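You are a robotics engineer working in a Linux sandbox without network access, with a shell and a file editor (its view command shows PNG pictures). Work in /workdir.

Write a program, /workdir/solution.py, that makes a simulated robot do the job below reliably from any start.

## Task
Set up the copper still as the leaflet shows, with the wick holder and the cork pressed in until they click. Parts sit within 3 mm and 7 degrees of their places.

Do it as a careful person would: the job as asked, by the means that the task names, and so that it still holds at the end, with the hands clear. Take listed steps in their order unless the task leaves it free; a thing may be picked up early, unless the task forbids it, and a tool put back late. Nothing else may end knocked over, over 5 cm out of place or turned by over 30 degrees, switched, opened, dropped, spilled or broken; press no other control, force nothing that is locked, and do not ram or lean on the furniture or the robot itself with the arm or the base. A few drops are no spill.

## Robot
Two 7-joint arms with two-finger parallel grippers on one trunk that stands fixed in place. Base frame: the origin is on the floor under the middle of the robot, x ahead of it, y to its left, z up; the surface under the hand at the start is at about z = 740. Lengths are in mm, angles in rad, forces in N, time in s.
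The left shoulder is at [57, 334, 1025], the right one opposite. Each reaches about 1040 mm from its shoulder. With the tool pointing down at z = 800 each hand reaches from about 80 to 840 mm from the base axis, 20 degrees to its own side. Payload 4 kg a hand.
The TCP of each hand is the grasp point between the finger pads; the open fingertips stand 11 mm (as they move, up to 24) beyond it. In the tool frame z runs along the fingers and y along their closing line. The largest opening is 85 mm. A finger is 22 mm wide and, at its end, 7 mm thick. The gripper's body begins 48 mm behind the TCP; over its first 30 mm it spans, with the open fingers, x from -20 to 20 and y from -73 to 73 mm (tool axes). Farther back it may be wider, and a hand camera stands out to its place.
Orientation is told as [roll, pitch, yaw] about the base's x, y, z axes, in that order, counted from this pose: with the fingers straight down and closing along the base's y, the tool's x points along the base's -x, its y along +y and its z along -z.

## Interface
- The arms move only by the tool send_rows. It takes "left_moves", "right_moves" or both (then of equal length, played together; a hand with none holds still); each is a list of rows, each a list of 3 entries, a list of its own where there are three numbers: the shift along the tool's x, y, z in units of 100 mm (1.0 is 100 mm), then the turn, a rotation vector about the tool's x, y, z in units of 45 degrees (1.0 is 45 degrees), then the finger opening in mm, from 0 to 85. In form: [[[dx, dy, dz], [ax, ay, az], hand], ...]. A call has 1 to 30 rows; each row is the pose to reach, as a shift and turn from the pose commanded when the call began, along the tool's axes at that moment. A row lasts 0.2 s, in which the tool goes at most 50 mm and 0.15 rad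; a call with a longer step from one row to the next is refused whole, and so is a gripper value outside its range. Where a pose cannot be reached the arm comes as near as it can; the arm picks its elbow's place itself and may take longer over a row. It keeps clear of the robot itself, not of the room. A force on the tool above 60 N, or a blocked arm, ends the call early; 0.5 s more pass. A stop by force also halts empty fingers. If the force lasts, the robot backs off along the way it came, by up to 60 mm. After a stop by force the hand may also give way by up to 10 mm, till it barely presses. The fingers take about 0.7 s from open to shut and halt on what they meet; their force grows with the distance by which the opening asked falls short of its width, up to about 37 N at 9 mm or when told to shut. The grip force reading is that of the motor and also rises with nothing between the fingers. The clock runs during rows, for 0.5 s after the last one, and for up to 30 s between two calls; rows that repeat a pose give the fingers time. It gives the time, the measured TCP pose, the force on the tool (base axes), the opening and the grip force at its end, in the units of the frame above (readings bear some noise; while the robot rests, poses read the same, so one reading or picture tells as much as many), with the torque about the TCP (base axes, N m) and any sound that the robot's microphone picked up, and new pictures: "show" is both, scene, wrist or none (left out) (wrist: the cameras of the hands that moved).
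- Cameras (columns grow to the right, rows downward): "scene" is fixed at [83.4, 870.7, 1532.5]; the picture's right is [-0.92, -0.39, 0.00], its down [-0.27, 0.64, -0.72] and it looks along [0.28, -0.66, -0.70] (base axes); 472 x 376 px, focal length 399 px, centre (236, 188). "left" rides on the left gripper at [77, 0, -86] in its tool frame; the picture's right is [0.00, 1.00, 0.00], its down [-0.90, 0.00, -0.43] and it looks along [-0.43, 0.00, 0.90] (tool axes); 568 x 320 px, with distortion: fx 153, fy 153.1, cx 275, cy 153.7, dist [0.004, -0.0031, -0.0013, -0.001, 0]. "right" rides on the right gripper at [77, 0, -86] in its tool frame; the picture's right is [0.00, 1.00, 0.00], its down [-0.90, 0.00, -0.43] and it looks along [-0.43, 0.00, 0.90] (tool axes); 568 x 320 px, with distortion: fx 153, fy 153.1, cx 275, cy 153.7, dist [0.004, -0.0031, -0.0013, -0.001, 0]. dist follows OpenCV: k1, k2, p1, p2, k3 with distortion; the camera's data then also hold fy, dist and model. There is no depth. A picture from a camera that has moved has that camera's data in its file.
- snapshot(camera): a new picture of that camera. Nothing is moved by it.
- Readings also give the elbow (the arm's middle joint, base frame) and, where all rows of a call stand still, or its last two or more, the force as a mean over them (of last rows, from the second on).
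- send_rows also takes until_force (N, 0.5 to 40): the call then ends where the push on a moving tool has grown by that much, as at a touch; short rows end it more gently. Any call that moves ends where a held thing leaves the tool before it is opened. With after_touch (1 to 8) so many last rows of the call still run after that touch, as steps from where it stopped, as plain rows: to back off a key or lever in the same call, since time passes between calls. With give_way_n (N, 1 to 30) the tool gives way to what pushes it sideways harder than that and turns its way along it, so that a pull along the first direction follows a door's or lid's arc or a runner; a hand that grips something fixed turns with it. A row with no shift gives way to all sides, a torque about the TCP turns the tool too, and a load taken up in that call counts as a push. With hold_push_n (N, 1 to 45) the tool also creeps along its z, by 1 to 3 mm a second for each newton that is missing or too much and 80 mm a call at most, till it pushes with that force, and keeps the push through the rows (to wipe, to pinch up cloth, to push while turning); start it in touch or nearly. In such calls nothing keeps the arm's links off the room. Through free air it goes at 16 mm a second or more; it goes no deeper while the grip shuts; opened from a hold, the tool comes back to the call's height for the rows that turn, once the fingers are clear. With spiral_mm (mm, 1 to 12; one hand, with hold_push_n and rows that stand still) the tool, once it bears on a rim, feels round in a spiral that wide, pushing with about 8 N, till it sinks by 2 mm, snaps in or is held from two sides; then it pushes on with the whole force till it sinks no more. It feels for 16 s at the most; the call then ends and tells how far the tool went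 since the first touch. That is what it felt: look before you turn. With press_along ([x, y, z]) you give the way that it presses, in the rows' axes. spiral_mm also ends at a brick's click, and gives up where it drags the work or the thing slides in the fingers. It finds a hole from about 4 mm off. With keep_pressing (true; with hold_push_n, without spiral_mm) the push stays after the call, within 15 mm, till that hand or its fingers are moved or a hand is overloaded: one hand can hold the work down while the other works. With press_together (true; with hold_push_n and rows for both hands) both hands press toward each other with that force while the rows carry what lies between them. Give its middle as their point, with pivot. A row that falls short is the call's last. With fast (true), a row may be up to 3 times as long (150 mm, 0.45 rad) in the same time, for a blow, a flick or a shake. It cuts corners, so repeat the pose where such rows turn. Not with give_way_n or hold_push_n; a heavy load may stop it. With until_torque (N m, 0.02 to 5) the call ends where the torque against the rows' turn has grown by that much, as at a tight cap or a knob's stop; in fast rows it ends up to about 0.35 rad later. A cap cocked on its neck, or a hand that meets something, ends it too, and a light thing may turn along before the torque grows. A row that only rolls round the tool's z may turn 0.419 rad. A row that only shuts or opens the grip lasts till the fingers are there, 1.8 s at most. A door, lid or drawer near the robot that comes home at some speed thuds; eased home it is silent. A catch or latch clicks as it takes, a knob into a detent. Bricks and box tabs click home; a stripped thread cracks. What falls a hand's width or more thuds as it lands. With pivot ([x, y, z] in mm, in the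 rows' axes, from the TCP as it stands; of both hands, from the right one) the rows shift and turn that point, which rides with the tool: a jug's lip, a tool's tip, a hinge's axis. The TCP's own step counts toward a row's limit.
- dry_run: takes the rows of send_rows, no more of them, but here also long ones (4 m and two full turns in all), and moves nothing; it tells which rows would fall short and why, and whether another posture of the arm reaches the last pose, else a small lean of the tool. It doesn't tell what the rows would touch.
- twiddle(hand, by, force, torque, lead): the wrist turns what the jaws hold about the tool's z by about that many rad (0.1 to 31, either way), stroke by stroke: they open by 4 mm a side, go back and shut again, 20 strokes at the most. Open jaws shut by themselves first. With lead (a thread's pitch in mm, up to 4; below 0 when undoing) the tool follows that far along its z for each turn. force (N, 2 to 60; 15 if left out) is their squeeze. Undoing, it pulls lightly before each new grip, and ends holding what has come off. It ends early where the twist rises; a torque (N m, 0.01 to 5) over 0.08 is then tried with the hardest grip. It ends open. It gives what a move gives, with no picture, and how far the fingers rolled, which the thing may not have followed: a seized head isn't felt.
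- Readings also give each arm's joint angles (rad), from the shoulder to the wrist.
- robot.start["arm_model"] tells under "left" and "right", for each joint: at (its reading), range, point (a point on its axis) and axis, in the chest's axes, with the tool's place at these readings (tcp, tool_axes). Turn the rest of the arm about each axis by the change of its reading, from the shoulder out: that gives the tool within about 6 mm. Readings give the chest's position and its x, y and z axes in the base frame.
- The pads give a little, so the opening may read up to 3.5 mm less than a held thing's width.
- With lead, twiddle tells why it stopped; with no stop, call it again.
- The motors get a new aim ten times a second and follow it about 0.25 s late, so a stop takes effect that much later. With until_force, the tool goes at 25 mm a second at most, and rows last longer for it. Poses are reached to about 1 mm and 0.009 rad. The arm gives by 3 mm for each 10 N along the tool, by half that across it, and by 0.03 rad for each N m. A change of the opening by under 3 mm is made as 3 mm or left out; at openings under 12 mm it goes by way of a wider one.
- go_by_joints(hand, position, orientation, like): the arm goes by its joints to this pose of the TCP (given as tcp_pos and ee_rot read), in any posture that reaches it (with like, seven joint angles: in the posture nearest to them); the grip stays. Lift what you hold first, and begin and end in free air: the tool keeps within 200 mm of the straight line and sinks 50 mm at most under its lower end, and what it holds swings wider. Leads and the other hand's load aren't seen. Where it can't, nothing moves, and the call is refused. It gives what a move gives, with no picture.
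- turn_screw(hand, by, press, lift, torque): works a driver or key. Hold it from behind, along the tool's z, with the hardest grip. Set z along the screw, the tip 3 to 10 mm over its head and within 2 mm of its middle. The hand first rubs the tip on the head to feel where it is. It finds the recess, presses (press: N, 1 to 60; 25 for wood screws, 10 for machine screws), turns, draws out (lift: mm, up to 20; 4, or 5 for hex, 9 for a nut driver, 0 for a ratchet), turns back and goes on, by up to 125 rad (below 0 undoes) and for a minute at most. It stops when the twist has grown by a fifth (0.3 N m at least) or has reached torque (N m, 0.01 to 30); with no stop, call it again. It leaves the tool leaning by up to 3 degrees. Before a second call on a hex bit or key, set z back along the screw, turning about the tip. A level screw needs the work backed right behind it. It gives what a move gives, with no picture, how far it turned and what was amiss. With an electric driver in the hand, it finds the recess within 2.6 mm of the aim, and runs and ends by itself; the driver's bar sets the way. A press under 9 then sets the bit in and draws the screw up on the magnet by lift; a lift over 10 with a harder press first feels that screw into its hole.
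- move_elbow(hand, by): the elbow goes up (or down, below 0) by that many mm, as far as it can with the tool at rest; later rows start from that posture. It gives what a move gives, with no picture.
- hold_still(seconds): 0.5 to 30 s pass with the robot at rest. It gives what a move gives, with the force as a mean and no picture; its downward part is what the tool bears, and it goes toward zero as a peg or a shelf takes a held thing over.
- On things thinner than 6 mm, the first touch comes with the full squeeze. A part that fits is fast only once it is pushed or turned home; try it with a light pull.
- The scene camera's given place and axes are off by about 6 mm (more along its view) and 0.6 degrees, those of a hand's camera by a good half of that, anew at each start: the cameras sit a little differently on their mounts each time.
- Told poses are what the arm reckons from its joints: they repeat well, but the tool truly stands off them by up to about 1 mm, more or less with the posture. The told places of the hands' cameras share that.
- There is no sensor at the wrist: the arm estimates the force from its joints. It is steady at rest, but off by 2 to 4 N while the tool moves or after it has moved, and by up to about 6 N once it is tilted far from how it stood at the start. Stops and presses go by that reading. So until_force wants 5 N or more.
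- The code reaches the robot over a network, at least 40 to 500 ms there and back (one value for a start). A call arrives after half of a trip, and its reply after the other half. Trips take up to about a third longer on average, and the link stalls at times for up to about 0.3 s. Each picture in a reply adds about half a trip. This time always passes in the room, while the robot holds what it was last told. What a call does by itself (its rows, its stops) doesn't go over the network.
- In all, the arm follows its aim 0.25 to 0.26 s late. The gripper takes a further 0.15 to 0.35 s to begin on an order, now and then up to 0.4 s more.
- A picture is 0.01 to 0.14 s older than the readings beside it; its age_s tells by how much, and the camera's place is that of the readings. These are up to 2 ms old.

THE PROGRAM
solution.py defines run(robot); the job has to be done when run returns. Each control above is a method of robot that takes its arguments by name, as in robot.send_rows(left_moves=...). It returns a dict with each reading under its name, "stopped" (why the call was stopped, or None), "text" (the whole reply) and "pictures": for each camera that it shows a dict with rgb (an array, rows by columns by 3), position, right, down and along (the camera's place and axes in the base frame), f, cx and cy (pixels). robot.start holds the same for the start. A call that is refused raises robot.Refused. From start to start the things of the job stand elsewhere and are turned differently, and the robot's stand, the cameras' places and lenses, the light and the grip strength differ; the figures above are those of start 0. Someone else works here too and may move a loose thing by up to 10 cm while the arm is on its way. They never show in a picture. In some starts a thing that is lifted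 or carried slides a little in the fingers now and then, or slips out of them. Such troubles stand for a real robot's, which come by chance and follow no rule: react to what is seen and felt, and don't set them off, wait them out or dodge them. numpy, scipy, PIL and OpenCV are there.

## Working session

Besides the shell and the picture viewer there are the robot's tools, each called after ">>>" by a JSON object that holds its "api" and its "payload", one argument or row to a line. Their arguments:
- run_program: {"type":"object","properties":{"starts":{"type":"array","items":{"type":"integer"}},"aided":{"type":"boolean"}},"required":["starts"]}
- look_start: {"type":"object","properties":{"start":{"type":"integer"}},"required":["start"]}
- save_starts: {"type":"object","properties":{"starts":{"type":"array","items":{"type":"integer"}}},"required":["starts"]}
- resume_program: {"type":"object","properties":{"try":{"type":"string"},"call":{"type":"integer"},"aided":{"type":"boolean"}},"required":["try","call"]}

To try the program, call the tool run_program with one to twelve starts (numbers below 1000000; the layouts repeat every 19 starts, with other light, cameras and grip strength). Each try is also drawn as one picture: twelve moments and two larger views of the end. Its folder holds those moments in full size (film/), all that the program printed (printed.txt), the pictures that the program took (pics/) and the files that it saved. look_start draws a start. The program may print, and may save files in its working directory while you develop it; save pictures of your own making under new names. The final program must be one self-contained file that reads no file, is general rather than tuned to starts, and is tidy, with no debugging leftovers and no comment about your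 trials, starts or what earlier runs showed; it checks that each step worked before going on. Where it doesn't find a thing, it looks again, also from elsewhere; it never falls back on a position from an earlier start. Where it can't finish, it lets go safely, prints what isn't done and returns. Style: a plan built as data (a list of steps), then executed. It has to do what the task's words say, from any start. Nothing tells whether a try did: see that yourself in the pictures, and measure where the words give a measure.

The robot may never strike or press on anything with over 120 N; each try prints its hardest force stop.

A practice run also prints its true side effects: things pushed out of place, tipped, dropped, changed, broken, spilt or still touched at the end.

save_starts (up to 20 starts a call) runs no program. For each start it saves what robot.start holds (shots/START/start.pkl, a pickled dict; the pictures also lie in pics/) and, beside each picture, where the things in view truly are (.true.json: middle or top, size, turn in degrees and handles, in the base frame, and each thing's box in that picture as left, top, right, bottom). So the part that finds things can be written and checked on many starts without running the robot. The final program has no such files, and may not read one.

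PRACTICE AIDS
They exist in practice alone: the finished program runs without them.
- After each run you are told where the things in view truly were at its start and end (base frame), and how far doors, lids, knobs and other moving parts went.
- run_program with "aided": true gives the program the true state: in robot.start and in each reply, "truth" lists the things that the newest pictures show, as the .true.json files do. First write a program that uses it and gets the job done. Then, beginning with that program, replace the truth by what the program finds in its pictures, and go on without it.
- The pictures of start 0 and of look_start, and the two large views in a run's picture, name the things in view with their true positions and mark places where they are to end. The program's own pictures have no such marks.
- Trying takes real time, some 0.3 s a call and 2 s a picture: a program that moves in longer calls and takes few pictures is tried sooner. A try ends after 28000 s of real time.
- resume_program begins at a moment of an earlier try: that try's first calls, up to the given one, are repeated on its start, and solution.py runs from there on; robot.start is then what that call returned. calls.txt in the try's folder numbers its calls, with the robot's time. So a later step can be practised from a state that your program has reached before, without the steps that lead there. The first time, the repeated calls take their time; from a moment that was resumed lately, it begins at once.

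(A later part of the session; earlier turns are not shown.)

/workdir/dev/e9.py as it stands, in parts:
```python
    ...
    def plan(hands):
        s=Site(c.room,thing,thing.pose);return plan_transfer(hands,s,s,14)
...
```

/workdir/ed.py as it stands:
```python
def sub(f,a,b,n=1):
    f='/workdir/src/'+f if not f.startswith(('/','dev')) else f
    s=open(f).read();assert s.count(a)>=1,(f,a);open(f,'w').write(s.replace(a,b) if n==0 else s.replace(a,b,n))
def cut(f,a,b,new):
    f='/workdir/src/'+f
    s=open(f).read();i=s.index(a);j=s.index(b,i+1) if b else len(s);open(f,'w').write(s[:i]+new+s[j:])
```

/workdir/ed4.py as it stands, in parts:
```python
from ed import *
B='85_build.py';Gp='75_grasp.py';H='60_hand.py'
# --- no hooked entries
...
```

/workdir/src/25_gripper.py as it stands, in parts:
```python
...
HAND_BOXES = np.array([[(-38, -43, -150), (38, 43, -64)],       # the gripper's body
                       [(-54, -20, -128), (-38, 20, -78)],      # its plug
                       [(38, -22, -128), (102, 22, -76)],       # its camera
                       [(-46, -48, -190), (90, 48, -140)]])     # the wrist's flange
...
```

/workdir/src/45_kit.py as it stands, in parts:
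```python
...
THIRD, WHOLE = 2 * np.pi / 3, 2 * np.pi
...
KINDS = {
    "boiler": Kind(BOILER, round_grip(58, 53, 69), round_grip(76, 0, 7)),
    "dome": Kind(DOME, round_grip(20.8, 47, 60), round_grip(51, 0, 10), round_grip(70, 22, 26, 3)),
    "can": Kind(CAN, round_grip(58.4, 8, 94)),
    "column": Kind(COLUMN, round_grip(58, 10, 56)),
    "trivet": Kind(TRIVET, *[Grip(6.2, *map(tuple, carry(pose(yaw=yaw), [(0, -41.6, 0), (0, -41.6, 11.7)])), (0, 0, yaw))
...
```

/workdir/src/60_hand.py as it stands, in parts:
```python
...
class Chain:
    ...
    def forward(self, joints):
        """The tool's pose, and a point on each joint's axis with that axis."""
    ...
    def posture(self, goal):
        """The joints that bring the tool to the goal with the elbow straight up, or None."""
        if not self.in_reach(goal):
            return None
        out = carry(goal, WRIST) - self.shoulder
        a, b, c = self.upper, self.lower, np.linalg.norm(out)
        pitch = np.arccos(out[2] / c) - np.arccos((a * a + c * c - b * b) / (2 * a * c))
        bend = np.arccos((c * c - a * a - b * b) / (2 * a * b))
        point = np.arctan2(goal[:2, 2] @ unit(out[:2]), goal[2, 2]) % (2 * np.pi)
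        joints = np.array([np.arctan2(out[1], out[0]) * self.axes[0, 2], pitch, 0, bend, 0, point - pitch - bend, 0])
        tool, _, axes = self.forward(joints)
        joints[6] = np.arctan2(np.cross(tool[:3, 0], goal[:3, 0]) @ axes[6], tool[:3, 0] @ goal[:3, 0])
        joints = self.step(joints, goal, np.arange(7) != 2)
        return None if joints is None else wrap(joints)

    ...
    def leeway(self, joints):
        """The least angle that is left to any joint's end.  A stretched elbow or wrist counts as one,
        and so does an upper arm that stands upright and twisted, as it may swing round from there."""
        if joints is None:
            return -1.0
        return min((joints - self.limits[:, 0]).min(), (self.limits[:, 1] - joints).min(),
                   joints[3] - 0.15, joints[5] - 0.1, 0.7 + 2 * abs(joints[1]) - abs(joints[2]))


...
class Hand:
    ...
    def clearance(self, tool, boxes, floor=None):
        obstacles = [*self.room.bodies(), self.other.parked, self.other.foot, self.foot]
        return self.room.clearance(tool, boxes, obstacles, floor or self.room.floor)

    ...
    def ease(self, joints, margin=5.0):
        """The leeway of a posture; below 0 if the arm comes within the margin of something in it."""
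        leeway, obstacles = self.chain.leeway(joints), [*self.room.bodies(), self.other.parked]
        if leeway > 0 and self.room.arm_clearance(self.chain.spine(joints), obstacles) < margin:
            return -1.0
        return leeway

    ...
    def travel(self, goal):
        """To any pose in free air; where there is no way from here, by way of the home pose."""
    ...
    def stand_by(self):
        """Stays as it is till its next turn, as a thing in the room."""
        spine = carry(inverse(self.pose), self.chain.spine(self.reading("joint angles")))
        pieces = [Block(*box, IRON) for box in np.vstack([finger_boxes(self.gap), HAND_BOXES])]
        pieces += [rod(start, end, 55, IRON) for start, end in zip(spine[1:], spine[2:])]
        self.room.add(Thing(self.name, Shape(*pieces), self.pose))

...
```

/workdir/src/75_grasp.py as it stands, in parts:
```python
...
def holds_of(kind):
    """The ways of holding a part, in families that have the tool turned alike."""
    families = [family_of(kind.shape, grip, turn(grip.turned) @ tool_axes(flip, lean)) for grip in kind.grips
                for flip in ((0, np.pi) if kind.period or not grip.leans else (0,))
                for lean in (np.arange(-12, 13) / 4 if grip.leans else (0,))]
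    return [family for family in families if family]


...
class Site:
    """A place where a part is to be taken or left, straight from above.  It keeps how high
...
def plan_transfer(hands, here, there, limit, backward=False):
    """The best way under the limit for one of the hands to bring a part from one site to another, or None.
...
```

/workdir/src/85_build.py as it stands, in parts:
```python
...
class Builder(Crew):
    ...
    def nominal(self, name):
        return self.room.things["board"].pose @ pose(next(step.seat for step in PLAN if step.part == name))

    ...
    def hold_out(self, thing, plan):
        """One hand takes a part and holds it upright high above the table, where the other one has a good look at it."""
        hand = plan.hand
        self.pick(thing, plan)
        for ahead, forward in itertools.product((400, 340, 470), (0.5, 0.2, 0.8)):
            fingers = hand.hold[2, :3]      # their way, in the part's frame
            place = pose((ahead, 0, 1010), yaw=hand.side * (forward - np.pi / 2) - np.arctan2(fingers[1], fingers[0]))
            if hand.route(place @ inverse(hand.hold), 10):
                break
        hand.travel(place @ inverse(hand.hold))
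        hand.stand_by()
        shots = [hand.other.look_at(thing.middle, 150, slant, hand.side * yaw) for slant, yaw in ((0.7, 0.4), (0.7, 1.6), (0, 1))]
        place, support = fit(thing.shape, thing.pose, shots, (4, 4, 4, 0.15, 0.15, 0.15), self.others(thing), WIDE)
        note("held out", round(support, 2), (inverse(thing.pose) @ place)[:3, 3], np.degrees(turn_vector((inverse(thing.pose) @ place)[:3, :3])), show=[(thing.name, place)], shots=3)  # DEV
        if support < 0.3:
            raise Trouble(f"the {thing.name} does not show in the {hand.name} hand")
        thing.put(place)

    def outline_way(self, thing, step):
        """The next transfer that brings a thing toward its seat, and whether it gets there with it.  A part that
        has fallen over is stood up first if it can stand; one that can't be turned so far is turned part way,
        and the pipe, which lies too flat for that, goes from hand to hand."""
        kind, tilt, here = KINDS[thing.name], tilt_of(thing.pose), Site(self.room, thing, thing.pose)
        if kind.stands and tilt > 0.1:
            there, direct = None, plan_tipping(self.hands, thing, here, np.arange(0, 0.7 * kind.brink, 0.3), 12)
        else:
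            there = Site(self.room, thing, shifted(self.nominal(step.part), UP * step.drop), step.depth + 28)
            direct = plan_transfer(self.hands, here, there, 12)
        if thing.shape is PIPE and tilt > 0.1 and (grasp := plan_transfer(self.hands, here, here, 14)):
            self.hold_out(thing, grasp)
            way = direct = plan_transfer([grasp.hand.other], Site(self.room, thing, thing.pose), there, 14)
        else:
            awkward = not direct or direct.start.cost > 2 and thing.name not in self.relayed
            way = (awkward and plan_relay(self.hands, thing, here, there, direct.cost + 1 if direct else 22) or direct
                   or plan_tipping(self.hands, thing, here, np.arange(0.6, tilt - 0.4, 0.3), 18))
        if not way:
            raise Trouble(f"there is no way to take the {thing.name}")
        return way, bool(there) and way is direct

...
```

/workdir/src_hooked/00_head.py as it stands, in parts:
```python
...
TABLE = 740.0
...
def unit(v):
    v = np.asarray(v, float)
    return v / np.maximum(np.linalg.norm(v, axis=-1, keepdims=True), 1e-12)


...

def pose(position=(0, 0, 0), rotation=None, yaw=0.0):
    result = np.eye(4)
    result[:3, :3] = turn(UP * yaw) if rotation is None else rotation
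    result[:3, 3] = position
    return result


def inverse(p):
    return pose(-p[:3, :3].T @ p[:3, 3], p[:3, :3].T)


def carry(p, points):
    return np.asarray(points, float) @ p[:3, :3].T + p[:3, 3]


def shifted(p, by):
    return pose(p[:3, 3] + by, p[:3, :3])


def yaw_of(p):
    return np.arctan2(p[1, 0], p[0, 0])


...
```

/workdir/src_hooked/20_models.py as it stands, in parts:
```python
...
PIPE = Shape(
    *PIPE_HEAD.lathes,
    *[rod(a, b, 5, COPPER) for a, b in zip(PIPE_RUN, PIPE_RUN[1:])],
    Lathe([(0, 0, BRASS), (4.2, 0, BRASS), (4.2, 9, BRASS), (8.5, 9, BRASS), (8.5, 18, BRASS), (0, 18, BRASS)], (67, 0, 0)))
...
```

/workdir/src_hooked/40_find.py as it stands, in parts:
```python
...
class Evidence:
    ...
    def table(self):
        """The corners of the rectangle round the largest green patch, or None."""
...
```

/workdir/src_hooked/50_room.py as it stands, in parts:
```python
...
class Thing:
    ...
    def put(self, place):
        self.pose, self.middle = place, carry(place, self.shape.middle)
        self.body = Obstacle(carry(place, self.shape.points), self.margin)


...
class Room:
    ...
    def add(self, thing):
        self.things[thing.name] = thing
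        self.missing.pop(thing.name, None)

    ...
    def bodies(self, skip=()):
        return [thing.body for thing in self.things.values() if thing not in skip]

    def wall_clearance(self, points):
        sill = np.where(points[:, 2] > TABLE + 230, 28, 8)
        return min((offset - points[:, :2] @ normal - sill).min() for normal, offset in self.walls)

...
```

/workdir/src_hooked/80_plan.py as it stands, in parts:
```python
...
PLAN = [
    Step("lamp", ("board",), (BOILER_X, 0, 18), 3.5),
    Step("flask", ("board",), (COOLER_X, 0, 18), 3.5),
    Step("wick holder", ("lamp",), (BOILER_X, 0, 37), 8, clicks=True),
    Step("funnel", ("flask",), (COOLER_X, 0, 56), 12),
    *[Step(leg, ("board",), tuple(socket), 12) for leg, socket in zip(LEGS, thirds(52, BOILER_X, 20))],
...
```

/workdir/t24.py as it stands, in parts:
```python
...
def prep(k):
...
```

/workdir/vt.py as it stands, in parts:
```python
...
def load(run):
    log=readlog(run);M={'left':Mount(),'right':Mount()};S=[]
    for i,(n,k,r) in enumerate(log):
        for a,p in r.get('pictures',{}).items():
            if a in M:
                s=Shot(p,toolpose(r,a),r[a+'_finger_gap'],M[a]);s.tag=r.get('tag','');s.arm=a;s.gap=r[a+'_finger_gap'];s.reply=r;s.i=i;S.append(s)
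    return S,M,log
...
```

```bash
cd /workdir && cat t24.py fake.py mk.sh && python3 -c "
import pickle,numpy as np
np.set_printoptions(precision=2,suppress=True)
s=pickle.load(open('shots/0/start.pkl','rb'))
for h in ('left','right'):
  m=s['arm_model'][h]
  for k in m: print(h,k,np.array(m[k]).tolist())
"
```

```text
# dry run of motion on the fake robot (no vision)
from t20 import *
import vt,fake,t20
G=Builder.carry_out.__globals__
G['fit']=lambda shape,place,*a,**k:(place,.7);G['fit_widely']=lambda shape,place,*a,**k:(place,.7);G['home_in']=lambda kind,place,*a,**k:(.7,place);G['slip_of']=lambda *a:None;G['gone_from']=lambda *a:False
G['Shot']=lambda pic,tool,gap,mount,h:type('S',(),{'tool':tool})
def settle(kind,P):
    sh=kind.shape;c=carry(P,sh.centre)
    if any(abs(r[2,:3]-P[2,:3]).max()<.02 for r in kind.rests) or not kind.period and any(abs(tilt_of(r)-tilt_of(P))<.02 for r in kind.rests): return P
    if kind.period: 
        if tilt_of(P)<kind.brink: r=kind.rests[0]
        else: r=min(kind.rests[1:],key=lambda r:abs(tilt_of(r)-tilt_of(P)))
    else:
        t=tilt_of(P);h=lambda t:carry(tipped(sh,t),sh.centre)[2];d=.02 if h(t+.02)<h(t) else -.02
        while h(t+d)<h(t): t+=d
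        r=min(kind.rests,key=lambda r:abs(tilt_of(r)-t))
    Q=pose(yaw=np.arctan2(P[1,2],P[0,2])-np.arctan2(r[1,2],r[0,2]))@r
    return shifted(Q,np.r_[(c-carry(Q,sh.centre))[:2],TABLE])
G['lie_of']=lambda kind,places,*a:(.7,settle(kind,places[0]))
def nt(*a,**k):
    if a[0]=='STEP': nt.s=a[1]
    if a[0]=='plan': nt.log.append(f"{a[1]}[{a[3].sum():.1f} {a[5][0]:.0f}/{a[5][1]:.0f} w{a[7]:.0f}]")
    if a[0]=='plan' and nt.loud and (a[1] and nt.s!='wick holder' or nt.s=='coil' or a[3].sum()>6): print('  ',nt.s,nt.log[-1])
    if a[0]=='TROUBLE':
        import traceback;e=a[1];nt.n+=1;nt.log.append(str(e))
        if nt.loud: print('  ',nt.s,*a[1:],[(x.name,x.lineno) for x in traceback.extract_tb(e.__traceback__)][2:] if isinstance(e,Exception) else '')
    if nt.n>2: raise KeyError
nt.loud=True;nt.log=[]
G['note']=nt
G['said']=lambda r:''
def prep(k):
    f,c=setup(k);c.__class__=Builder;c.plan=None;c.relayed=set();c.shaken=[];nt.n=0
    f.r['left_force']=f.r['right_force']=[0,0,0];f.r['stopped']=None;f.r['left_torque']=f.r['right_torque']=[0,0,0]
    for h in c.hands: h.settle_elbow(h.home)
    def pick(thing,plan): f.width=plan.hold.width;Builder.pick(c,thing,plan)
    def lower(hand,tool,depth,enough,bearable,beyond=5): hand.feel_to(tool,5,9);c.link.clicks+=k%2;return 0
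    def press(hand,thing): Builder.press(c,hand,thing);c.link.clicks+=1
    c.pick=pick;c.lower=lower;c.press=press
    return f,c
if __name__=='__main__':
  for k in map(int,sys.argv[1:]):
    f,c=prep(k);t=time.time()
    try:
        for st in PLAN: c.carry_out(st)
        c.withdraw()
    except (Trouble,KeyError) as e: print('  ',st.part,'FAILED',[h.aim[:3,3].round() for h in c.hands])
    print(k,f.n,'calls',round(f.t),'sim s',round(time.time()-t),'cpu','elbow',getattr(f,'elb',0),flush=True)
from vt import *
class Fake:
    class Refused(Exception): pass
    def __init__(f,k):
        s=f.start=pickle.load(open(f'/workdir/shots/{k%19}/start.pkl','rb'));f.r=dict(s);f.n=0;f.t=0
        f.ch={n:Chain(s['arm_model'][n],np.array(s['chest position'])) for n in('left','right')};f.q={n:f.ch[n].rest.copy() for n in f.ch};f.aim={n:f.ch[n].tool for n in f.ch}
    def set(f,n,P,g=None):
        f.aim[n]=P;f.r=dict(f.r);f.r.update({n+'_tcp_pos':P[:3,3].tolist(),n+'_ee_rot':Rotation.from_matrix(P[:3,:3]@tool_axes(0)).as_euler('xyz').tolist(),n+'_joint angles':f.q[n].tolist()})
        if g is not None: f.r[n+'_finger_gap']=g
    def send_rows(f,**k):
        f.n+=1
        for n in f.ch:
            if n+'_moves' not in k: continue
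            A=L=f.aim[n];assert len(k[n+'_moves'])<=30;f.t+=.8+.2*len(k[n+'_moves'])
            for d,a,g in k[n+'_moves']:
                P=A@pose(np.array(d)*100,turn(np.array(a)*np.pi/4));q=f.ch[n].step(f.q[n],P)
                D=inverse(L)@P;assert np.linalg.norm(D[:3,3])<=50 and np.linalg.norm(turn_vector(D[:3,:3]))<=.15,D;L=P
                if f.ch[n].leeway(q)<0: print('LEEWAY',n,P[:3,3].round(),q)
                if q is not None: f.q[n]=q
            f.set(n,P,g if g or not hasattr(f,"width") else f.width)
        return dict(f.r)
    def go_by_joints(f,hand,position,orientation,like):
        f.n+=1;f.t+=2;f.q[hand]=np.array(like);f.set(hand,pose(position,Rotation.from_euler('xyz',orientation).as_matrix()@tool_axes(0)));return dict(f.r)
    def snapshot(f,camera): f.n+=1;f.t+=.5;return {'pictures':f.start['pictures'],'text':''}

    def move_elbow(f,hand,by):
        f.n+=1;f.t+=2;f.elb=getattr(f,'elb',0)+1;q=f.ch[hand].posture(f.aim[hand])
        if q is not None: f.q[hand]=q
        f.set(hand,f.aim[hand]);return dict(f.r)
#!/bin/bash
cd /workdir; cat src/*.py dev/rec.py "$@" > solution.py; python3 -m py_compile solution.py
left at [-0.59219, 0.48555, -1.1301, 1.54549, 0.44331, 1.39312, 2.56895]
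left range [[-3.05433, 3.05433], [-2.19911, 2.19911], [-3.05433, 3.05433], [0.03491, 2.53073], [-3.05433, 3.05433], [-2.04204, 2.04204], [-3.05433, 3.05433]]
left point [[60.0, 330.0, -128.4], [57.0, 334.5, 0.0], [134.9, 394.6, 186.1], [213.7, 444.3, 374.8], [383.4, 328.1, 340.7], [471.0, 271.4, 322.0], [470.9, 271.3, 154.5]]
left axis [[0.0, 0.0, -1.0], [-0.5582, 0.8297, 0.0], [0.3873, 0.2606, 0.8844], [0.4256, 0.8004, -0.4222], [0.8274, -0.5331, -0.1767], [0.5417, 0.8406, 0.0001], [0.0001, 0.0, -1.0]]
left slides [False, False, False, False, False, False, False]
left tcp [470.9, 271.3, 12.5]
left tool_axes [[-1.0, -0.0003, -0.0001], [-0.0003, 1.0, 0.0], [0.0001, 0.0, -1.0]]
right at [0.22427, 0.38537, -0.48031, 1.33553, 0.17575, 1.46102, 2.4494]
right range [[-3.05433, 3.05433], [-2.19911, 2.19911], [-3.05433, 3.05433], [0.03491, 2.53073], [-3.05433, 3.05433], [-2.04204, 2.04204], [-3.05433, 3.05433]]
right point [[60.0, -330.0, -128.4], [61.2, -335.2, 0.0], [139.7, -323.9, 194.9], [212.9, -301.4, 391.0], [368.4, -164.1, 369.6], [449.3, -96.6, 358.1], [449.3, -96.4, 190.7]]
right axis [[0.0, 0.0, 1.0], [-0.2224, 0.975, 0.0], [-0.3665, -0.0836, -0.9266], [-0.6147, 0.7694, 0.1737], [-0.7647, -0.6353, 0.1081], [-0.6391, 0.7692, -0.0001], [-0.0012, -0.0008, 1.0]]
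right slides [False, False, False, False, False, False, False]
right tcp [449.5, -96.2, 48.6]
right tool_axes [[-1.0, -0.001, -0.0012], [-0.001, 1.0, 0.0008], [0.0012, 0.0008, -1.0]]
```

```bash
cd /workdir && cat src/70_survey.py src/25_gripper.py; cat dev/e10.py dev/e7.py
```

```text
# ---------------------------------------------------------------- getting to know the table

def best_fit(evidence, shots, shape, rest, period, outline=None, count=4):
    """Of a large shape's likeliest places the one where its edges fit best, as (quality, pose)."""
    found = [(0.0, None)]
    for score, place in evidence.matches(shape, rest, period, count):
        place, support = fit(outline or shape, place, shots, 15 * ON_TABLE + 0.1 * TURNING, spreads=(4, 3, 2, 1.5, 1))
        found.append((score + support, place))
    return max(found, key=lambda pair: pair[0])


class Crew:
    """Both hands, and what is known of the room."""

    def __init__(self, robot):
        self.link = Link(robot)
        self.hands = [Hand(self.link, "left"), Hand(self.link, "right")]
        self.hands[0].other, self.hands[1].other = self.hands[::-1]
        self.room = None
        self.fitted = []           # the parts that sit on the board
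        self.unracked = set()      # those that have left their racks
        self.doubted = set()       # those that have been given up for lost before
        self.haunts = {}           # for a part, the holes that it may have fallen into
        self.chance = np.random.default_rng(0)

    def others(self, thing):
        return [other for other in self.room.things.values() if other is not thing]

    def nearest(self, point):
        return sorted(self.hands, key=lambda hand: np.linalg.norm(point[:2] - hand.chain.shoulder[:2]))

    def overview(self):
        """Finds the table, the leaflet and the board from high above."""
        shots = [hand.look() for hand in self.hands]
        for hand in self.hands:
            hand.settle_elbow(hand.home)
            shots.append(hand.look())
        for slant in (0.6, 0.9, 0.3):
            self.know_table(Evidence(shots, (0, -1000), (1400, 1100), 6, 0).table())
            middle = self.room.table.mean(0)
            for hand in self.hands:
                shots.append(hand.look_at(np.r_[middle + (120, 130 * hand.side), TABLE + 60], 450, slant, -0.4 * hand.side))
            evidence = Evidence(shots, (0, -1000), (1400, 1100), 6, 110)
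            self.know_table(evidence.table())
            evidence.rule_out(~evidence.inside(self.room.table))
            upright, leaflet = best_fit(evidence, shots, LEAFLET_FOOT, pose(yaw=-0.7) @ LEAFLET_REST, 1.4, LEAFLET)
            flat, board = best_fit(evidence, shots, BOARD, np.eye(4), 2 * np.pi)
            note("overview", self.room.table.min(0).round(), self.room.table.max(0).round(), round(upright, 2), leaflet[:2, 3].round(), round(flat, 2), board[:2, 3].round(), round(np.degrees(yaw_of(board))))  # DEV
            if min(upright, flat) > 0.55:
                self.room.add(Thing("leaflet", LEAFLET, leaflet, 8))
                self.room.add(Thing("board", BOARD, board))
                self.room.floor = TABLE + TALLEST
                return
        raise Trouble("the board or the leaflet is not to be seen")

    def know_table(self, table):
        if table is None:
            raise Trouble("the table is not to be seen")
        self.room = Room(table)
        for hand in self.hands:
            hand.room = self.room

    def move_board(self, place):
        """The board is at this place, and with it all that sits on it."""
        board, place = self.room.things["board"], pose((*place[:2, 3], TABLE), yaw=yaw_of(place))
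        for thing in (self.room.things[name] for name in self.fitted):
            thing.put(place @ inverse(board.pose) @ thing.pose)
        board.put(place)

    def find_board(self, hand):
        """Finds the board anew, from high above."""
        board = self.room.things["board"]
        shots = [hand.look_at(board.middle, 420, slant) for slant in (0.0, 0.5)]
        evidence = Evidence(shots, board.middle[:2] - 330, board.middle[:2] + 330, 6, 110)
        quality, place = best_fit(evidence, shots, BOARD, np.eye(4), WHOLE)
        note("seek", "board", round(quality, 2), place[:2, 3] - board.pose[:2, 3]) if place is not None else 0  # DEV
        if quality < 0.55:
            raise Trouble("the board is not to be seen")
        self.move_board(place @ pose(yaw=np.pi * (place[:3, 0] @ board.pose[:3, 0] < 0)))

    def calibrate(self, hand):
        """Corrects how the hand's camera sits, by views of the board from several sides."""
        board = self.room.things["board"]
        for more in (0, 0.3, -0.3):
            bearing = np.arctan2(*(board.middle - hand.chain.shoulder)[1::-1]) + more
            shots = [hand.look_at(board.middle, 210, slant, bearing + hand.side * yaw)
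                     for yaw, slant in ((0.6, 0.7), (1.6, 0.15), (3.0, 0.0), (4.4, 0.3), (5.5, 0.55))]
            fits = []
            for flip in (0, np.pi):
                hand.mount.fix = np.eye(4)
                place, support = fit(BOARD, board.pose @ pose(yaw=flip), shots, 10 * ON_TABLE + 0.05 * TURNING,
                                     mount=hand.mount, spreads=(9, 7, 6, 5, 4, 3, 2, 1.5, 1, 1, 0.7))
                fits.append((support, place, hand.mount.fix))
            support, place, hand.mount.fix = max(fits, key=first)
            note("calibrate", [round(f[0], 2) for f in fits], place[:2, 3].round(1), hand.mount.fix[:3, 3].round(1), np.degrees(turn_vector(hand.mount.fix[:3, :3])).round(2))  # DEV
            if support > 0.5:
                self.move_board(place)
                return shots
            hand.mount.fix = np.eye(4)
            self.find_board(hand)
        raise Trouble(f"the {hand.name} camera's views of the board do not agree")

    def scan(self, hand, scatter=0.0):
        """Pictures from above of the hand's half of the table, from places that are scattered by so much."""
        low, high = self.room.table.min(0), self.room.table.max(0)
        leaflet, shots = self.room.things["leaflet"], []
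        for column, y in enumerate((low[1] + high[1]) / 2 + hand.side * np.array([95, 290, 485])):
            for x in (low[0] + np.array([90, 275, 460]))[::1 if column % 2 else -1]:
                target = np.r_[(x, y) + self.chance.uniform(-scatter, scatter, 2), TABLE + 20]
                behind, beside, _ = carry(inverse(pose(leaflet.pose[:3, 3], yaw=yaw_of(leaflet.pose))), target)
                if abs(beside) < 210 and behind > -40:
                    target[0] -= behind + 40
                shots.append(hand.look_at(target, 235))
        return shots

    def recognise(self, shots, anyhow, low=(0, -2000), high=(2000, 2000)):
        """Enters those of the missing things that these pictures show within a stretch of the table:
        in their usual rests, or else lying anyhow, which takes a close look."""
        room, known = self.room, self.room.things.values()
        evidence = Evidence(shots, np.maximum(low, room.table.min(0) - (50, 0)), np.minimum(high, room.table.max(0)),
                            2.5, TALLEST, known, room.table)
        if not anyhow:
            evidence.rule_out(evidence.inside(room.things["board"].body.points))
        racks = {name: racked(name, self.unracked) for name in room.missing if name in RACKS}
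        for _, whole in identify(racks, evidence, shots, known):
            rack, parts = RACKS[whole.name]
            room.add(Thing(whole.name, rack, whole.pose))
            for name in sorted(parts.keys() - self.unracked):
                room.add(Thing(name, KINDS[name].shape, whole.pose @ pose(parts[name])))
        loose = {name: KINDS[name] for name in room.missing if name in KINDS}
        if not anyhow:
            for _, thing in identify(loose, evidence, shots, known):
                room.add(thing)
            return
        guesses, tried = [], []
        for name, kind in loose.items():
            guesses += guesses_for(name, kind, evidence, shots, known, True)
            fits = [home_in(kind, place, shots, known) for place in self.haunts.get(name, ())]
            guesses += [(quality, Thing(name, kind.shape, place)) for quality, place in fits if quality > LIKELY]
        for _, thing in sorted(guesses, key=first, reverse=True):
            settled = [other for other in tried if other.name == thing.name or other in known]
            if thing.name in room.missing and len(tried) < 3 * len(loose) and not any(overlap(thing, o) for o in settled):
                note("seek", thing.name, round(_, 2), thing.middle, np.degrees(tilt_of(thing.pose)).round())  # DEV
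                tried.append(thing)
                with contextlib.suppress(Trouble):
                    self.examine(thing)

    def examine(self, thing):
        """Looks at a part from close by and from several sides to tell how it lies."""
        hand, kind = self.nearest(thing.middle)[0], KINDS[thing.name]
        bearing = np.arctan2(*(thing.middle - hand.chain.shoulder)[1::-1]) + self.chance.uniform(-0.4, 0.4)
        shots = [hand.look_at(thing.middle, 110 + thing.shape.reach, slant, bearing + hand.side * yaw)
                 for slant, yaw in ((0.65, 0.7), (0.0, 2.0), (0.65, 3.6))]
        haunts = [place for place in self.haunts.get(thing.name, ())
                  if np.linalg.norm(carry(place, thing.shape.middle) - thing.middle) < thing.shape.reach]
        quality, place = lie_of(kind, [thing.pose, *haunts], shots, self.others(thing))
        note("examine", thing.name, round(quality, 2), carry(place, thing.shape.middle), "moved", carry(place, thing.shape.middle) - thing.middle, "tilt", np.degrees([tilt_of(thing.pose), tilt_of(place), np.arccos(min(1, place[:3, 2] @ thing.pose[:3, 2]))]).round(), show=[(thing.name, place)], shots=3, before=thing.pose)  # DEV
        if quality < SURE - 0.03:
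            self.room.lose(thing)
            raise Trouble(f"the {thing.name} is not where it seemed to be")
        thing.put(place)
        self.room.add(thing)

    def rack_of(self, name):
        """The name of the rack that a part still stands in, or else its own."""
        return next((rack for rack, (_, parts) in RACKS.items() if name in parts.keys() - self.unracked), name)

    def lose(self, thing):
        """Gives a thing up for lost; the first time, together with the rack that it stands in."""
        if thing.name in self.doubted:
            self.unracked.add(thing.name)
        self.doubted.add(thing.name)
        whole = self.room.things.get(self.rack_of(thing.name), thing)
        for name in [name for name in self.room.things if self.rack_of(name) == whole.name]:
            del self.room.things[name]
        self.room.lose(whole)

    def take_stock(self, shots):
        """Gives up for lost what one of these pictures shows not to be in its place on the table."""
        for name in [name for name in [*RACKS, *LOOSE] if name not in [*self.fitted, *self.doubted]]:
            thing = self.room.things.get(name)
            if thing and any(gone_from(shot, thing, self.others(thing)) for shot in shots):
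                self.lose(thing)

    def seek(self):
        """Looks for the missing things: round where they were, then all over the table."""
        room = self.room
        for name, around in list(room.missing.items()):
            if around is None or name not in room.missing:
                continue
            hand, bearing = self.nearest(around)[0], self.chance.uniform(0, WHOLE)
            offsets = [(0, 0, 0), *(turn(UP * bearing) @ offset for offset in thirds(80))]
            shots = [hand.look_at(np.r_[(around + offset)[:2], TABLE + 20], 235) for offset in offsets]
            self.take_stock(shots)
            self.recognise(shots, True, around[:2] - 220, around[:2] + 220)
        for scatter in (30, 60):
            if room.missing:
                self.recognise([shot for hand in self.hands for shot in self.scan(hand, scatter)], True)
        note("TROUBLE", "not found", *room.missing) if room.missing else 0  # DEV
        room.missing, room.floor = {}, TABLE + 15

    def survey(self):
        """Finds all that is on the table."""
        self.overview()
        shots = [shot for hand in self.hands[::-1] for shot in self.calibrate(hand) + self.scan(hand)]
        self.room.missing = dict.fromkeys([*RACKS, *LOOSE])
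        self.recognise(shots, False)
        self.take_stock(shots)


# ---------------------------------------------------------------- the gripper

CAMERA_AT = np.array([77.0, 0.0, -86.0])
PAD = 11.0      # half the width of a finger


def fingertip(gap):
    """How far the fingertips stand beyond the TCP at this opening."""
    return np.sqrt(57.15 ** 2 - (gap / 2 - 4.9) ** 2) - 32


def finger_boxes(gap):
    """Boxes (low and high corner, in the tool's frame) round the fingers and their links."""
    g, t = gap / 2, fingertip(gap)
    one = np.array([[(-PAD, g, t - 20), (PAD, g + 7.5, t)],
                    [(-PAD, g, t - 38), (PAD, g + 13, t - 20)],
                    [(-19.5, g + 1, t - 46), (19.5, g + 24, t - 36)],
                    [(-19.5, max(g - 12, 0), t - 58), (19.5, g + 32, t - 46)],
                    [(-19.5, 0, -95), (19.5, max(g + 32, 62), t - 58)]])
    other = one * [1, -1, 1]
    other[:, :, 1] = other[:, ::-1, 1]
    return np.vstack([one, other])


HAND_BOXES = np.array([[(-38, -43, -150), (38, 43, -64)],       # the gripper's body
                       [(-54, -20, -128), (-38, 20, -78)],      # its plug
                       [(38, -22, -128), (102, 22, -76)],       # its camera
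                       [(-46, -48, -190), (90, 48, -140)]])     # the wrist's flange


def corners(boxes):
    return boxes[:, list(itertools.product((0, 1), repeat=3)), [0, 1, 2]]


_run=run
def run(robot):
    import traceback
    t0=_time.process_time();rec=Rec(robot);init=Builder.__init__;sv=Builder.survey
    def i2(s,r): init(s,r);rec.crew=s
    def s2(s): sv(s);note('END','survey cpu',round(_time.process_time()-t0),set(LOOSE)-set(s.room.things) or '')
    Builder.__init__=i2;Builder.survey=s2
    try: _run(rec)
    except Exception as e: note('END',repr(e),traceback.format_exc())
    note('END','fitted',len(rec.crew.fitted),'cpu',round(_time.process_time()-t0),'t',rec.last['t'])


_DROPS={300:'lamp,first leg,boiler,basket,pipe',301:'flask,tripod,can,dome,cork',302:'funnel,trivet,column,pipe,thermometer',303:'wick holder,boiler,coil,lid,cork',
304:'lamp,can,sieve,basket,pipe',305:'flask,third leg,tripod,dome,thermometer',306:'funnel,boiler,coil,column,pipe',307:'trivet,can,lid,pipe,cork'}.get(_K,'').split(',')
_send=Hand.send
def _send2(h,poses,**o):
    if h.load and h.load.name in _DROPS and not o and h.opening==0:
        if getattr(h,'fuse',None) is None: h.fuse=int(_rng.integers(2,18))
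        B=h.room.things['board'].pose
        near=[i for i,p in enumerate(poses) if (np.abs(carry(inverse(B),carry(p@h.hold,h.load.shape.middle))[:2])<(160,95)).all()]
        k=min(h.fuse,max(near[0]-2,0) if near and h.fuse>=0 and poses[0][2,3]-h.aim[2,3]<5 else 99)
        if len(poses)>k:
            h.fuse=None;_DROPS.remove(h.load.name)
            if k: _send(h,poses[:k])
            thing,h.load=h.load,None
            h.opening=min(85,h.gap+12);_send(h,poses[k:k+1]);note('TROUBLE','injected drop',thing.name,'from',round(carry(h.pose@h.hold,thing.shape.points)[:,2].min()-TABLE))
            h.send([h.aim]*3);h.grip(0);h.load=thing;h.mind_load({'stopped':'left the tool'})
        h.fuse-=len(poses)
    return _send(h,poses,**o)
Hand.send=_send2


_run=run
def run(robot):
    import traceback
    t0=_time.process_time();rec=Rec(robot);init=Builder.__init__;sv=Builder.survey
    def i2(s,r): init(s,r);rec.crew=s
    def s2(s): sv(s);note('END','survey cpu',round(_time.process_time()-t0),set(LOOSE)-set(s.room.things) or '')
    Builder.__init__=i2;Builder.survey=s2
    try: _run(rec)
    except Exception as e: note('END',repr(e),traceback.format_exc())
    note('END','fitted',len(rec.crew.fitted),'cpu',round(_time.process_time()-t0),'t',rec.last['t'])
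```

```bash
cd /workdir && cat ed.py && cat > ed5.py <<'EOF'
from ed import *
sub('60_hand.py','''        point = np.arctan2(goal[:2, 2] @ unit(out[:2]), goal[2, 2]) % (2 * np.pi)
        joints = np.array([np.arctan2(out[1], out[0]) * self.axes[0, 2], pitch, 0, bend, 0, point - pitch - bend, 0])
        tool, _, axes = self.forward(joints)
        joints[6] = np.arctan2(np.cross(tool[:3, 0], goal[:3, 0]) @ axes[6], tool[:3, 0] @ goal[:3, 0])
''','''        joints = np.array([np.arctan2(out[1], out[0]) * self.axes[0, 2], pitch, 0, bend, 0, 0, 0])
        tool, _, axes = self.forward(joints)
        joints[4] = angle_about(axes[4], np.cross(axes[5], tool[:3, 2]), goal[:3, 2])
        joints[5] = np.arccos(np.clip(tool[:3, 2] @ goal[:3, 2], -1, 1))
        tool, _, axes = self.forward(joints)
        joints[6] = angle_about(axes[6], tool[:3, 0], goal[:3, 0])
''')
sub('60_hand.py','''        """The least angle that is left to any joint's end.  A stretched elbow or wrist counts as one,
        and so does an upper arm that stands upright and twisted, as it may swing round from there."""''','''        """The least angle that is left to any joint's end.  A stretched elbow, a wrist that is stretched or bent
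        backward and an upper arm that stands upright and twisted count as such, as they may swing round."""''')
sub('60_hand.py','''joints[3] - 0.15, joints[5] - 0.1,''','''joints[3] - 0.15, joints[5] - 0.1, 2.1 - abs(joints[4]),''')
sub('00_head.py','''def pose(position''','''def angle_about(axis, start, goal):
    """The turn about an axis that brings a vector square to it nearest to a goal."""
    return np.arctan2(np.cross(start, goal) @ axis, start @ goal)


def pose(position''')
open('src/75_grasp.py','a').write('''

def plan_handover(hands, thing, here, there, limit):
    """The best way to hold a thing upright in the air, clear of the board, for the other hand to bring it on."""
    best, room = None, hands[0].room
    spots = itertools.product((360, 440, 520), (-150, 0, 150))
    for spot in sorted(spots, key=lambda spot: -np.linalg.norm(room.things["board"].middle[:2] - spot)):
        for yaw in np.arange(12) * np.pi / 6:
            meeting = Site(room, thing, pose((*spot, TABLE + 220), yaw=yaw))
            offer = plan_transfer(hands, here, meeting, limit - 1.5, backward=True)
            onward = offer and plan_transfer([offer.hand.other], meeting, there, limit - offer.cost)
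            if onward:
                best, limit = offer, 0.9 * (offer.cost + onward.cost)
        if best:
            return best
    return None
''')
cut('85_build.py','''        for ahead, forward in itertools.product((400''','''        hand.stand_by()''','''        hand.travel(plan.end.place @ inverse(hand.hold))
''')
sub('85_build.py','''        if thing.shape is PIPE and tilt > 0.1 and (grasp := plan_transfer(self.hands, here, here, 14)):
            self.hold_out(thing, grasp)
            way = direct = plan_transfer([grasp.hand.other], Site(self.room, thing, thing.pose), there, 14)
''','''        if thing.shape is PIPE and tilt > 0.1 and (offer := plan_handover(self.hands, thing, here, there, 24)):
            self.hold_out(thing, offer)
            way = direct = plan_transfer([offer.hand.other], Site(self.room, thing, thing.pose), there, 20)
''')
EOF
python3 ed5.py; grep -n "def hold_out" -A16 src/85_build.py; ./mk.sh dev/e7.py; export OMP_NUM_THREADS=1 OPENBLAS_NUM_THREADS=1; (timeout 500 python3 t74.py 1 pipe 2>&1 | cut -c1-250 | tail -20) & (timeout 500 python3 t74.py 2 pipe 2>&1 | cut -c1-250| tail -20); wait
```

```text
def sub(f,a,b,n=1):
    f='/workdir/src/'+f if not f.startswith(('/','dev')) else f
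    s=open(f).read();assert s.count(a)>=1,(f,a);open(f,'w').write(s.replace(a,b) if n==0 else s.replace(a,b,n))
def cut(f,a,b,new):
    f='/workdir/src/'+f
    s=open(f).read();i=s.index(a);j=s.index(b,i+1) if b else len(s);open(f,'w').write(s[:i]+new+s[j:])
108:    def hold_out(self, thing, plan):
109-        """One hand takes a part and holds it upright high above the table, where the other one has a good look at it."""
110-        hand = plan.hand
111-        self.pick(thing, plan)
112-        hand.travel(plan.end.place @ inverse(hand.hold))
113-        hand.stand_by()
114-        shots = [hand.other.look_at(thing.middle, 150, slant, hand.side * yaw) for slant, yaw in ((0.7, 0.4), (0.7, 1.6), (0, 1))]
115-        place, support = fit(thing.shape, thing.pose, shots, (4, 4, 4, 0.15, 0.15, 0.15), self.others(thing), WIDE)
116-        note("held out", round(support, 2), (inverse(thing.pose) @ place)[:3, 3], np.degrees(turn_vector((inverse(thing.pose) @ place)[:3, :3])), show=[(thing.name, place)], shots=3)  # DEV
117-        if support < 0.3:
118-            raise Trouble(f"the {thing.name} does not show in the {hand.name} hand")
119-        thing.put(place)
120-
121-    def outline_way(self, thing, step):
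122-        """The next transfer that brings a thing toward its seat, and whether it gets there with it.  A part that
123-        has fallen over is stood up first if it can stand; one that can't be turned so far is turned part way,
124-        and the pipe, which lies too flat for that, goes from hand to hand."""
```

```bash
cd /workdir && export OMP_NUM_THREADS=1 OPENBLAS_NUM_THREADS=1; cat t20.py | head -30; time timeout 100 python3 t74.py 1 pipe 2>&1 | cut -c1-250 | tail -20; python3 -c "
from t24 import *
print([round(np.degrees(np.arctan2(r[2,1],r[2,2]))) for r in KINDS['pipe'].rests])"
```

```text
from fake import *
from sv import RUNS
def setup(k):
    f=Fake(k);c=Crew(f);P=pickle.load(open(rundir(RUNS[k])+'/parts.pkl','rb'));fx,tb,ps=pickle.load(open(rundir(RUNS[k])+'/room2.pkl','rb'))
    c.know_table(tb);r=c.room;r.floor=TABLE+15
    for n,p in P.items():
        if n=='leaflet': r.add(Thing(n,LEAFLET,p,8))
        elif n=='board': r.add(Thing(n,BOARD,p))
        elif n in RACKS:
            r.add(Thing(n,RACKS[n][0],p))
            for m,at in RACKS[n][1].items(): r.add(Thing(m,KINDS[m].shape,p@pose(at)))
        else: r.add(Thing(n,KINDS[n].shape,p))
    return f,c
if __name__=='__main__':
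  t=time.time();
  for k in map(int,sys.argv[1:]):
    f,c=setup(k);out=[];T=time.time()
    for st in PLAN:
        th=c.room.things[st.part];goal=c.room.things['board'].pose@pose(st.seat);t=time.time()
        A,B=Site(c.room,th,th.pose),Site(c.room,th,shifted(goal,UP*3.5*st.clicks),st.depth+25);tr=plan_transfer(c.hands,A,B,12)
        D=lambda tr:f'{tr.hand.name[0]} {tr.hold.cost:.1f}+{tr.start.cost:.1f}+{tr.end.cost:.1f} '+'/'.join('%.0f'%np.degrees(np.arccos(min(1,-(x.place@tr.hold.tool)[2,2]))) for x in(tr.start,tr.end))
        if not tr or tr.cost>3.6 or time.time()-t>2:
            o=f'{st.part[:5]} '+(D(tr) if tr else 'NONE')
            if not tr or tr.start.cost>1.5:
                re=plan_relay(c.hands,th,A,B,tr.cost+1.5 if tr else 18);o+=' RELAY '+(D(re)+f' w{re.hold.width:.0f} ={re.total:.1f}' if re else 'NONE')
            out.append(o+f' {time.time()-t:.0f}s')
        th.put(goal)
    print(k,f'{time.time()-T:.0f}s','; '.join(out),flush=True)
[0, 90, 180, -90]
real	1m40.030s
user	1m38.448s
sys	0m0.290s
```

```bash
cd /workdir && export OMP_NUM_THREADS=1 OPENBLAS_NUM_THREADS=1; cat > t85.py <<'EOF'
from t24 import *
def lying(seed,name='pipe',ri=1):
    rng=np.random.default_rng(seed);i=[s.part for s in PLAN].index(name);st=PLAN[i];kind=KINDS[name];rest=kind.rests[ri]
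    k=int(rng.integers(19));f,c=prep(k);R=c.room
    for s in PLAN[:i]: R.things[s.part].put(c.nominal(s.part));c.fitted.append(s.part);c.unracked.add(s.part)
    th=R.things[st.part];c.unracked.add(st.part);tree=cKDTree(np.vstack([b.points[:,:2] for b in R.bodies([th])]));o=th.middle.copy()
    while 1:
        P=pose(yaw=rng.uniform(0,WHOLE))@rest;P=shifted(P,np.r_[o[:2]+rng.normal(0,50,2)-carry(P,th.shape.centre)[:2],TABLE]);th.put(P)
        d=tree.query(th.body.points[:,:2])[0].min()
        if d>3 and R.wall_clearance(th.body.points)>0 and th.middle[0]>R.table[:,0].min()+15: break
    return f,c,st,th,k,d
if __name__=='__main__':
    f,c,st,th,k,d=lying(int(sys.argv[1]));R=c.room
    print(k,d,th.middle,R.things['board'].middle,np.degrees(yaw_of(R.things['board'].pose)))
    t=time.time();here=Site(R,th,th.pose);print(time.time()-t,len(holds_of(here.kind)),time.time()-t)
    g=plan_transfer(c.hands,here,here,14);print(g and (g.hand.name,g.cost),time.time()-t)
    there=Site(R,th,c.nominal('pipe'),38)
    for yaw in np.arange(12)*np.pi/6:
        t=time.time();m=Site(R,th,pose((440,0,TABLE+220),yaw=yaw));o=plan_transfer(c.hands,here,m,22,backward=True);t1=time.time()-t
        w=o and plan_transfer([o.hand.other],m,there,20)
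        print(round(yaw,1),o and (o.hand.name,round(o.cost,1),o.hold.pivot.round(),o.hand.chain.posture(o.end.place@o.hold.tool).round(1)),w and round(w.cost,1),round(t1,1),round(time.time()-t,1))
EOF
timeout 300 python3 t85.py 1
```

```text
8 18.936989851850623 [ 622.   -195.79  750.1 ] [638.59  78.47 756.  ] -98.82065253684812
0.020186185836791992 800 0.8933813571929932
('right', np.float64(1.6154531512788406)) 1.1222293376922607
0.0 None None 0.9 0.9
0.5 None None 1.0 1.0
1.0 None None 1.0 1.0
1.6 None None 1.0 1.0
2.1 None None 1.0 1.0
2.6 None None 0.8 0.8
3.1 None None 0.8 0.8
3.7 None None 0.7 0.7
4.2 None None 0.8 0.8
4.7 None None 0.7 0.7
5.2 None None 0.7 0.7
5.8 None None 0.6 0.6
```

```bash
cd /workdir && export OMP_NUM_THREADS=1 OPENBLAS_NUM_THREADS=1; cat > t86.py <<'EOF'
from t85 import *
f,c,st,th,k,d=lying(int(sys.argv[1]));R=c.room
here=Site(R,th,th.pose);g=plan_transfer(c.hands,here,here,14);h=g.hand;print(g.hold.tool.round(2),g.hold.pivot)
for z in (900,960,1020):
 for yaw in np.arange(12)*np.pi/6:
    P=pose((440,0,z),yaw=yaw);T=P@g.hold.tool;q=h.chain.posture(T)
    if q is not None: print(z,round(yaw,1),T[:3,2].round(1),q.round(2),round(h.chain.leeway(q),2),round(h.ease(q,8),2),round(h.clearance(T,HAND_BOXES)))
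EOF
timeout 300 python3 t86.py 1
```

```text
[[-1.   -0.08 -0.   37.04]
 [-0.    0.   -1.   19.15]
 [ 0.08 -1.   -0.   45.06]
 [ 0.    0.    0.    1.  ]] [37.07  0.   45.08]
900 0.5 [ 0.5 -0.9 -0. ] [1.2  1.37 0.   0.75 1.18 2.13 2.56] -0.09 -0.09 30
900 1.0 [ 0.9 -0.5 -0. ] [1.36 1.1  0.   1.49 1.3  1.73 2.18] 0.31 0.31 30
900 1.6 [ 1. -0. -0.] [1.43 0.98 0.   2.09 1.71 1.56 1.72] 0.39 0.39 30
900 3.1 [ 0.  1. -0.] [ 0.    0.98  0.    2.18 -1.57  1.57  1.67] 0.35 0.35 30
900 3.7 [-0.5  0.9 -0. ] [ 0.05  1.07  0.    1.59 -1.14  1.78  1.23] 0.26 0.26 30
900 4.2 [-0.9  0.5 -0. ] [ 0.2   1.31  0.    0.89 -0.98  2.22  0.92] -0.17 -0.17 5
960 0.5 [ 0.5 -0.9 -0. ] [1.2  1.27 0.   0.78 1.22 2.16 2.64] -0.11 -0.11 30
960 1.0 [ 0.9 -0.5 -0. ] [1.36 0.99 0.   1.51 1.32 1.75 2.27] 0.29 0.29 30
960 1.6 [ 1. -0. -0.] [1.43 0.82 0.   2.12 1.71 1.54 1.86] 0.39 0.39 30
960 3.1 [ 0.  1. -0.] [ 0.    0.8   0.    2.21 -1.57  1.57  1.53] 0.32 0.32 30
960 3.7 [-0.5  0.9 -0. ] [ 0.05  0.95  0.    1.62 -1.17  1.82  1.13] 0.22 0.22 30
960 4.2 [-0.9  0.5 -0. ] [ 0.2   1.21  0.    0.92 -1.03  2.26  0.84] -0.21 -0.21 27
1020 0.5 [ 0.5 -0.9 -0. ] [1.2  1.18 0.   0.78 1.28 2.19 2.74] -0.14 -0.14 30
1020 1.0 [ 0.9 -0.5 -0. ] [1.36 0.88 0.   1.51 1.34 1.78 2.39] 0.26 0.26 30
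1020 1.6 [ 1. -0. -0.] [1.43 0.66 0.   2.11 1.7  1.52 2.02] 0.4 0.4 30
1020 3.1 [ 0.  1. -0.] [ 0.    0.63  0.    2.2  -1.57  1.57  1.35] 0.33 0.33 30
1020 3.7 [-0.5  0.9 -0. ] [ 0.05  0.84  0.    1.61 -1.2   1.87  1.02] 0.18 0.18 30
1020 4.2 [-0.9  0.5 -0. ] [ 0.2   1.12  0.    0.92 -1.1   2.3   0.74] -0.26 -0.26 30
```

```bash
cd /workdir && export OMP_NUM_THREADS=1 OPENBLAS_NUM_THREADS=1; cat > ed6.py <<'EOF'
from ed import *
sub('75_grasp.py','''        for yaw in np.arange(12) * np.pi / 6:
            meeting = Site(room, thing, pose((*spot, TABLE + 220), yaw=yaw))
''','''        for yaw in np.arange(4) * np.pi / 2:
            meeting = Site(room, thing, pose((*spot, TABLE + 220), yaw=yaw))
            meeting.own[:] = TABLE      # a finger may be under the thing, as it leaves backward
''')
EOF
python3 ed6.py;./mk.sh dev/e7.py; (timeout 500 python3 t74.py 1 pipe 2>&1 | cut -c1-250 | tail -20) & (timeout 500 python3 t74.py 2 pipe 2>&1 | cut -c1-250| tail -20); wait
```

```text
pipe 90 L8 gap 19 wall 282 ok 9s [2.1 22/22 w10]
pipe 180 L9 gap 13 wall 279 ok 47s relay120[6.5 23/37 w10] [1.6 0/0 w10]
pipe -90 L10 gap 7 wall 251 ok 6s [1.6 29/29 w10]
pipe 90 L15 gap 15 wall 128 ok 10s [1.7 14/14 w10]
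pipe 180 L4 gap 7 wall 187 ok 48s relay120[6.6 23/37 w10] [1.2 14/14 w10]
pipe -90 L8 gap 11 wall 171 FAILED 116s there is no way to take the pipe
```

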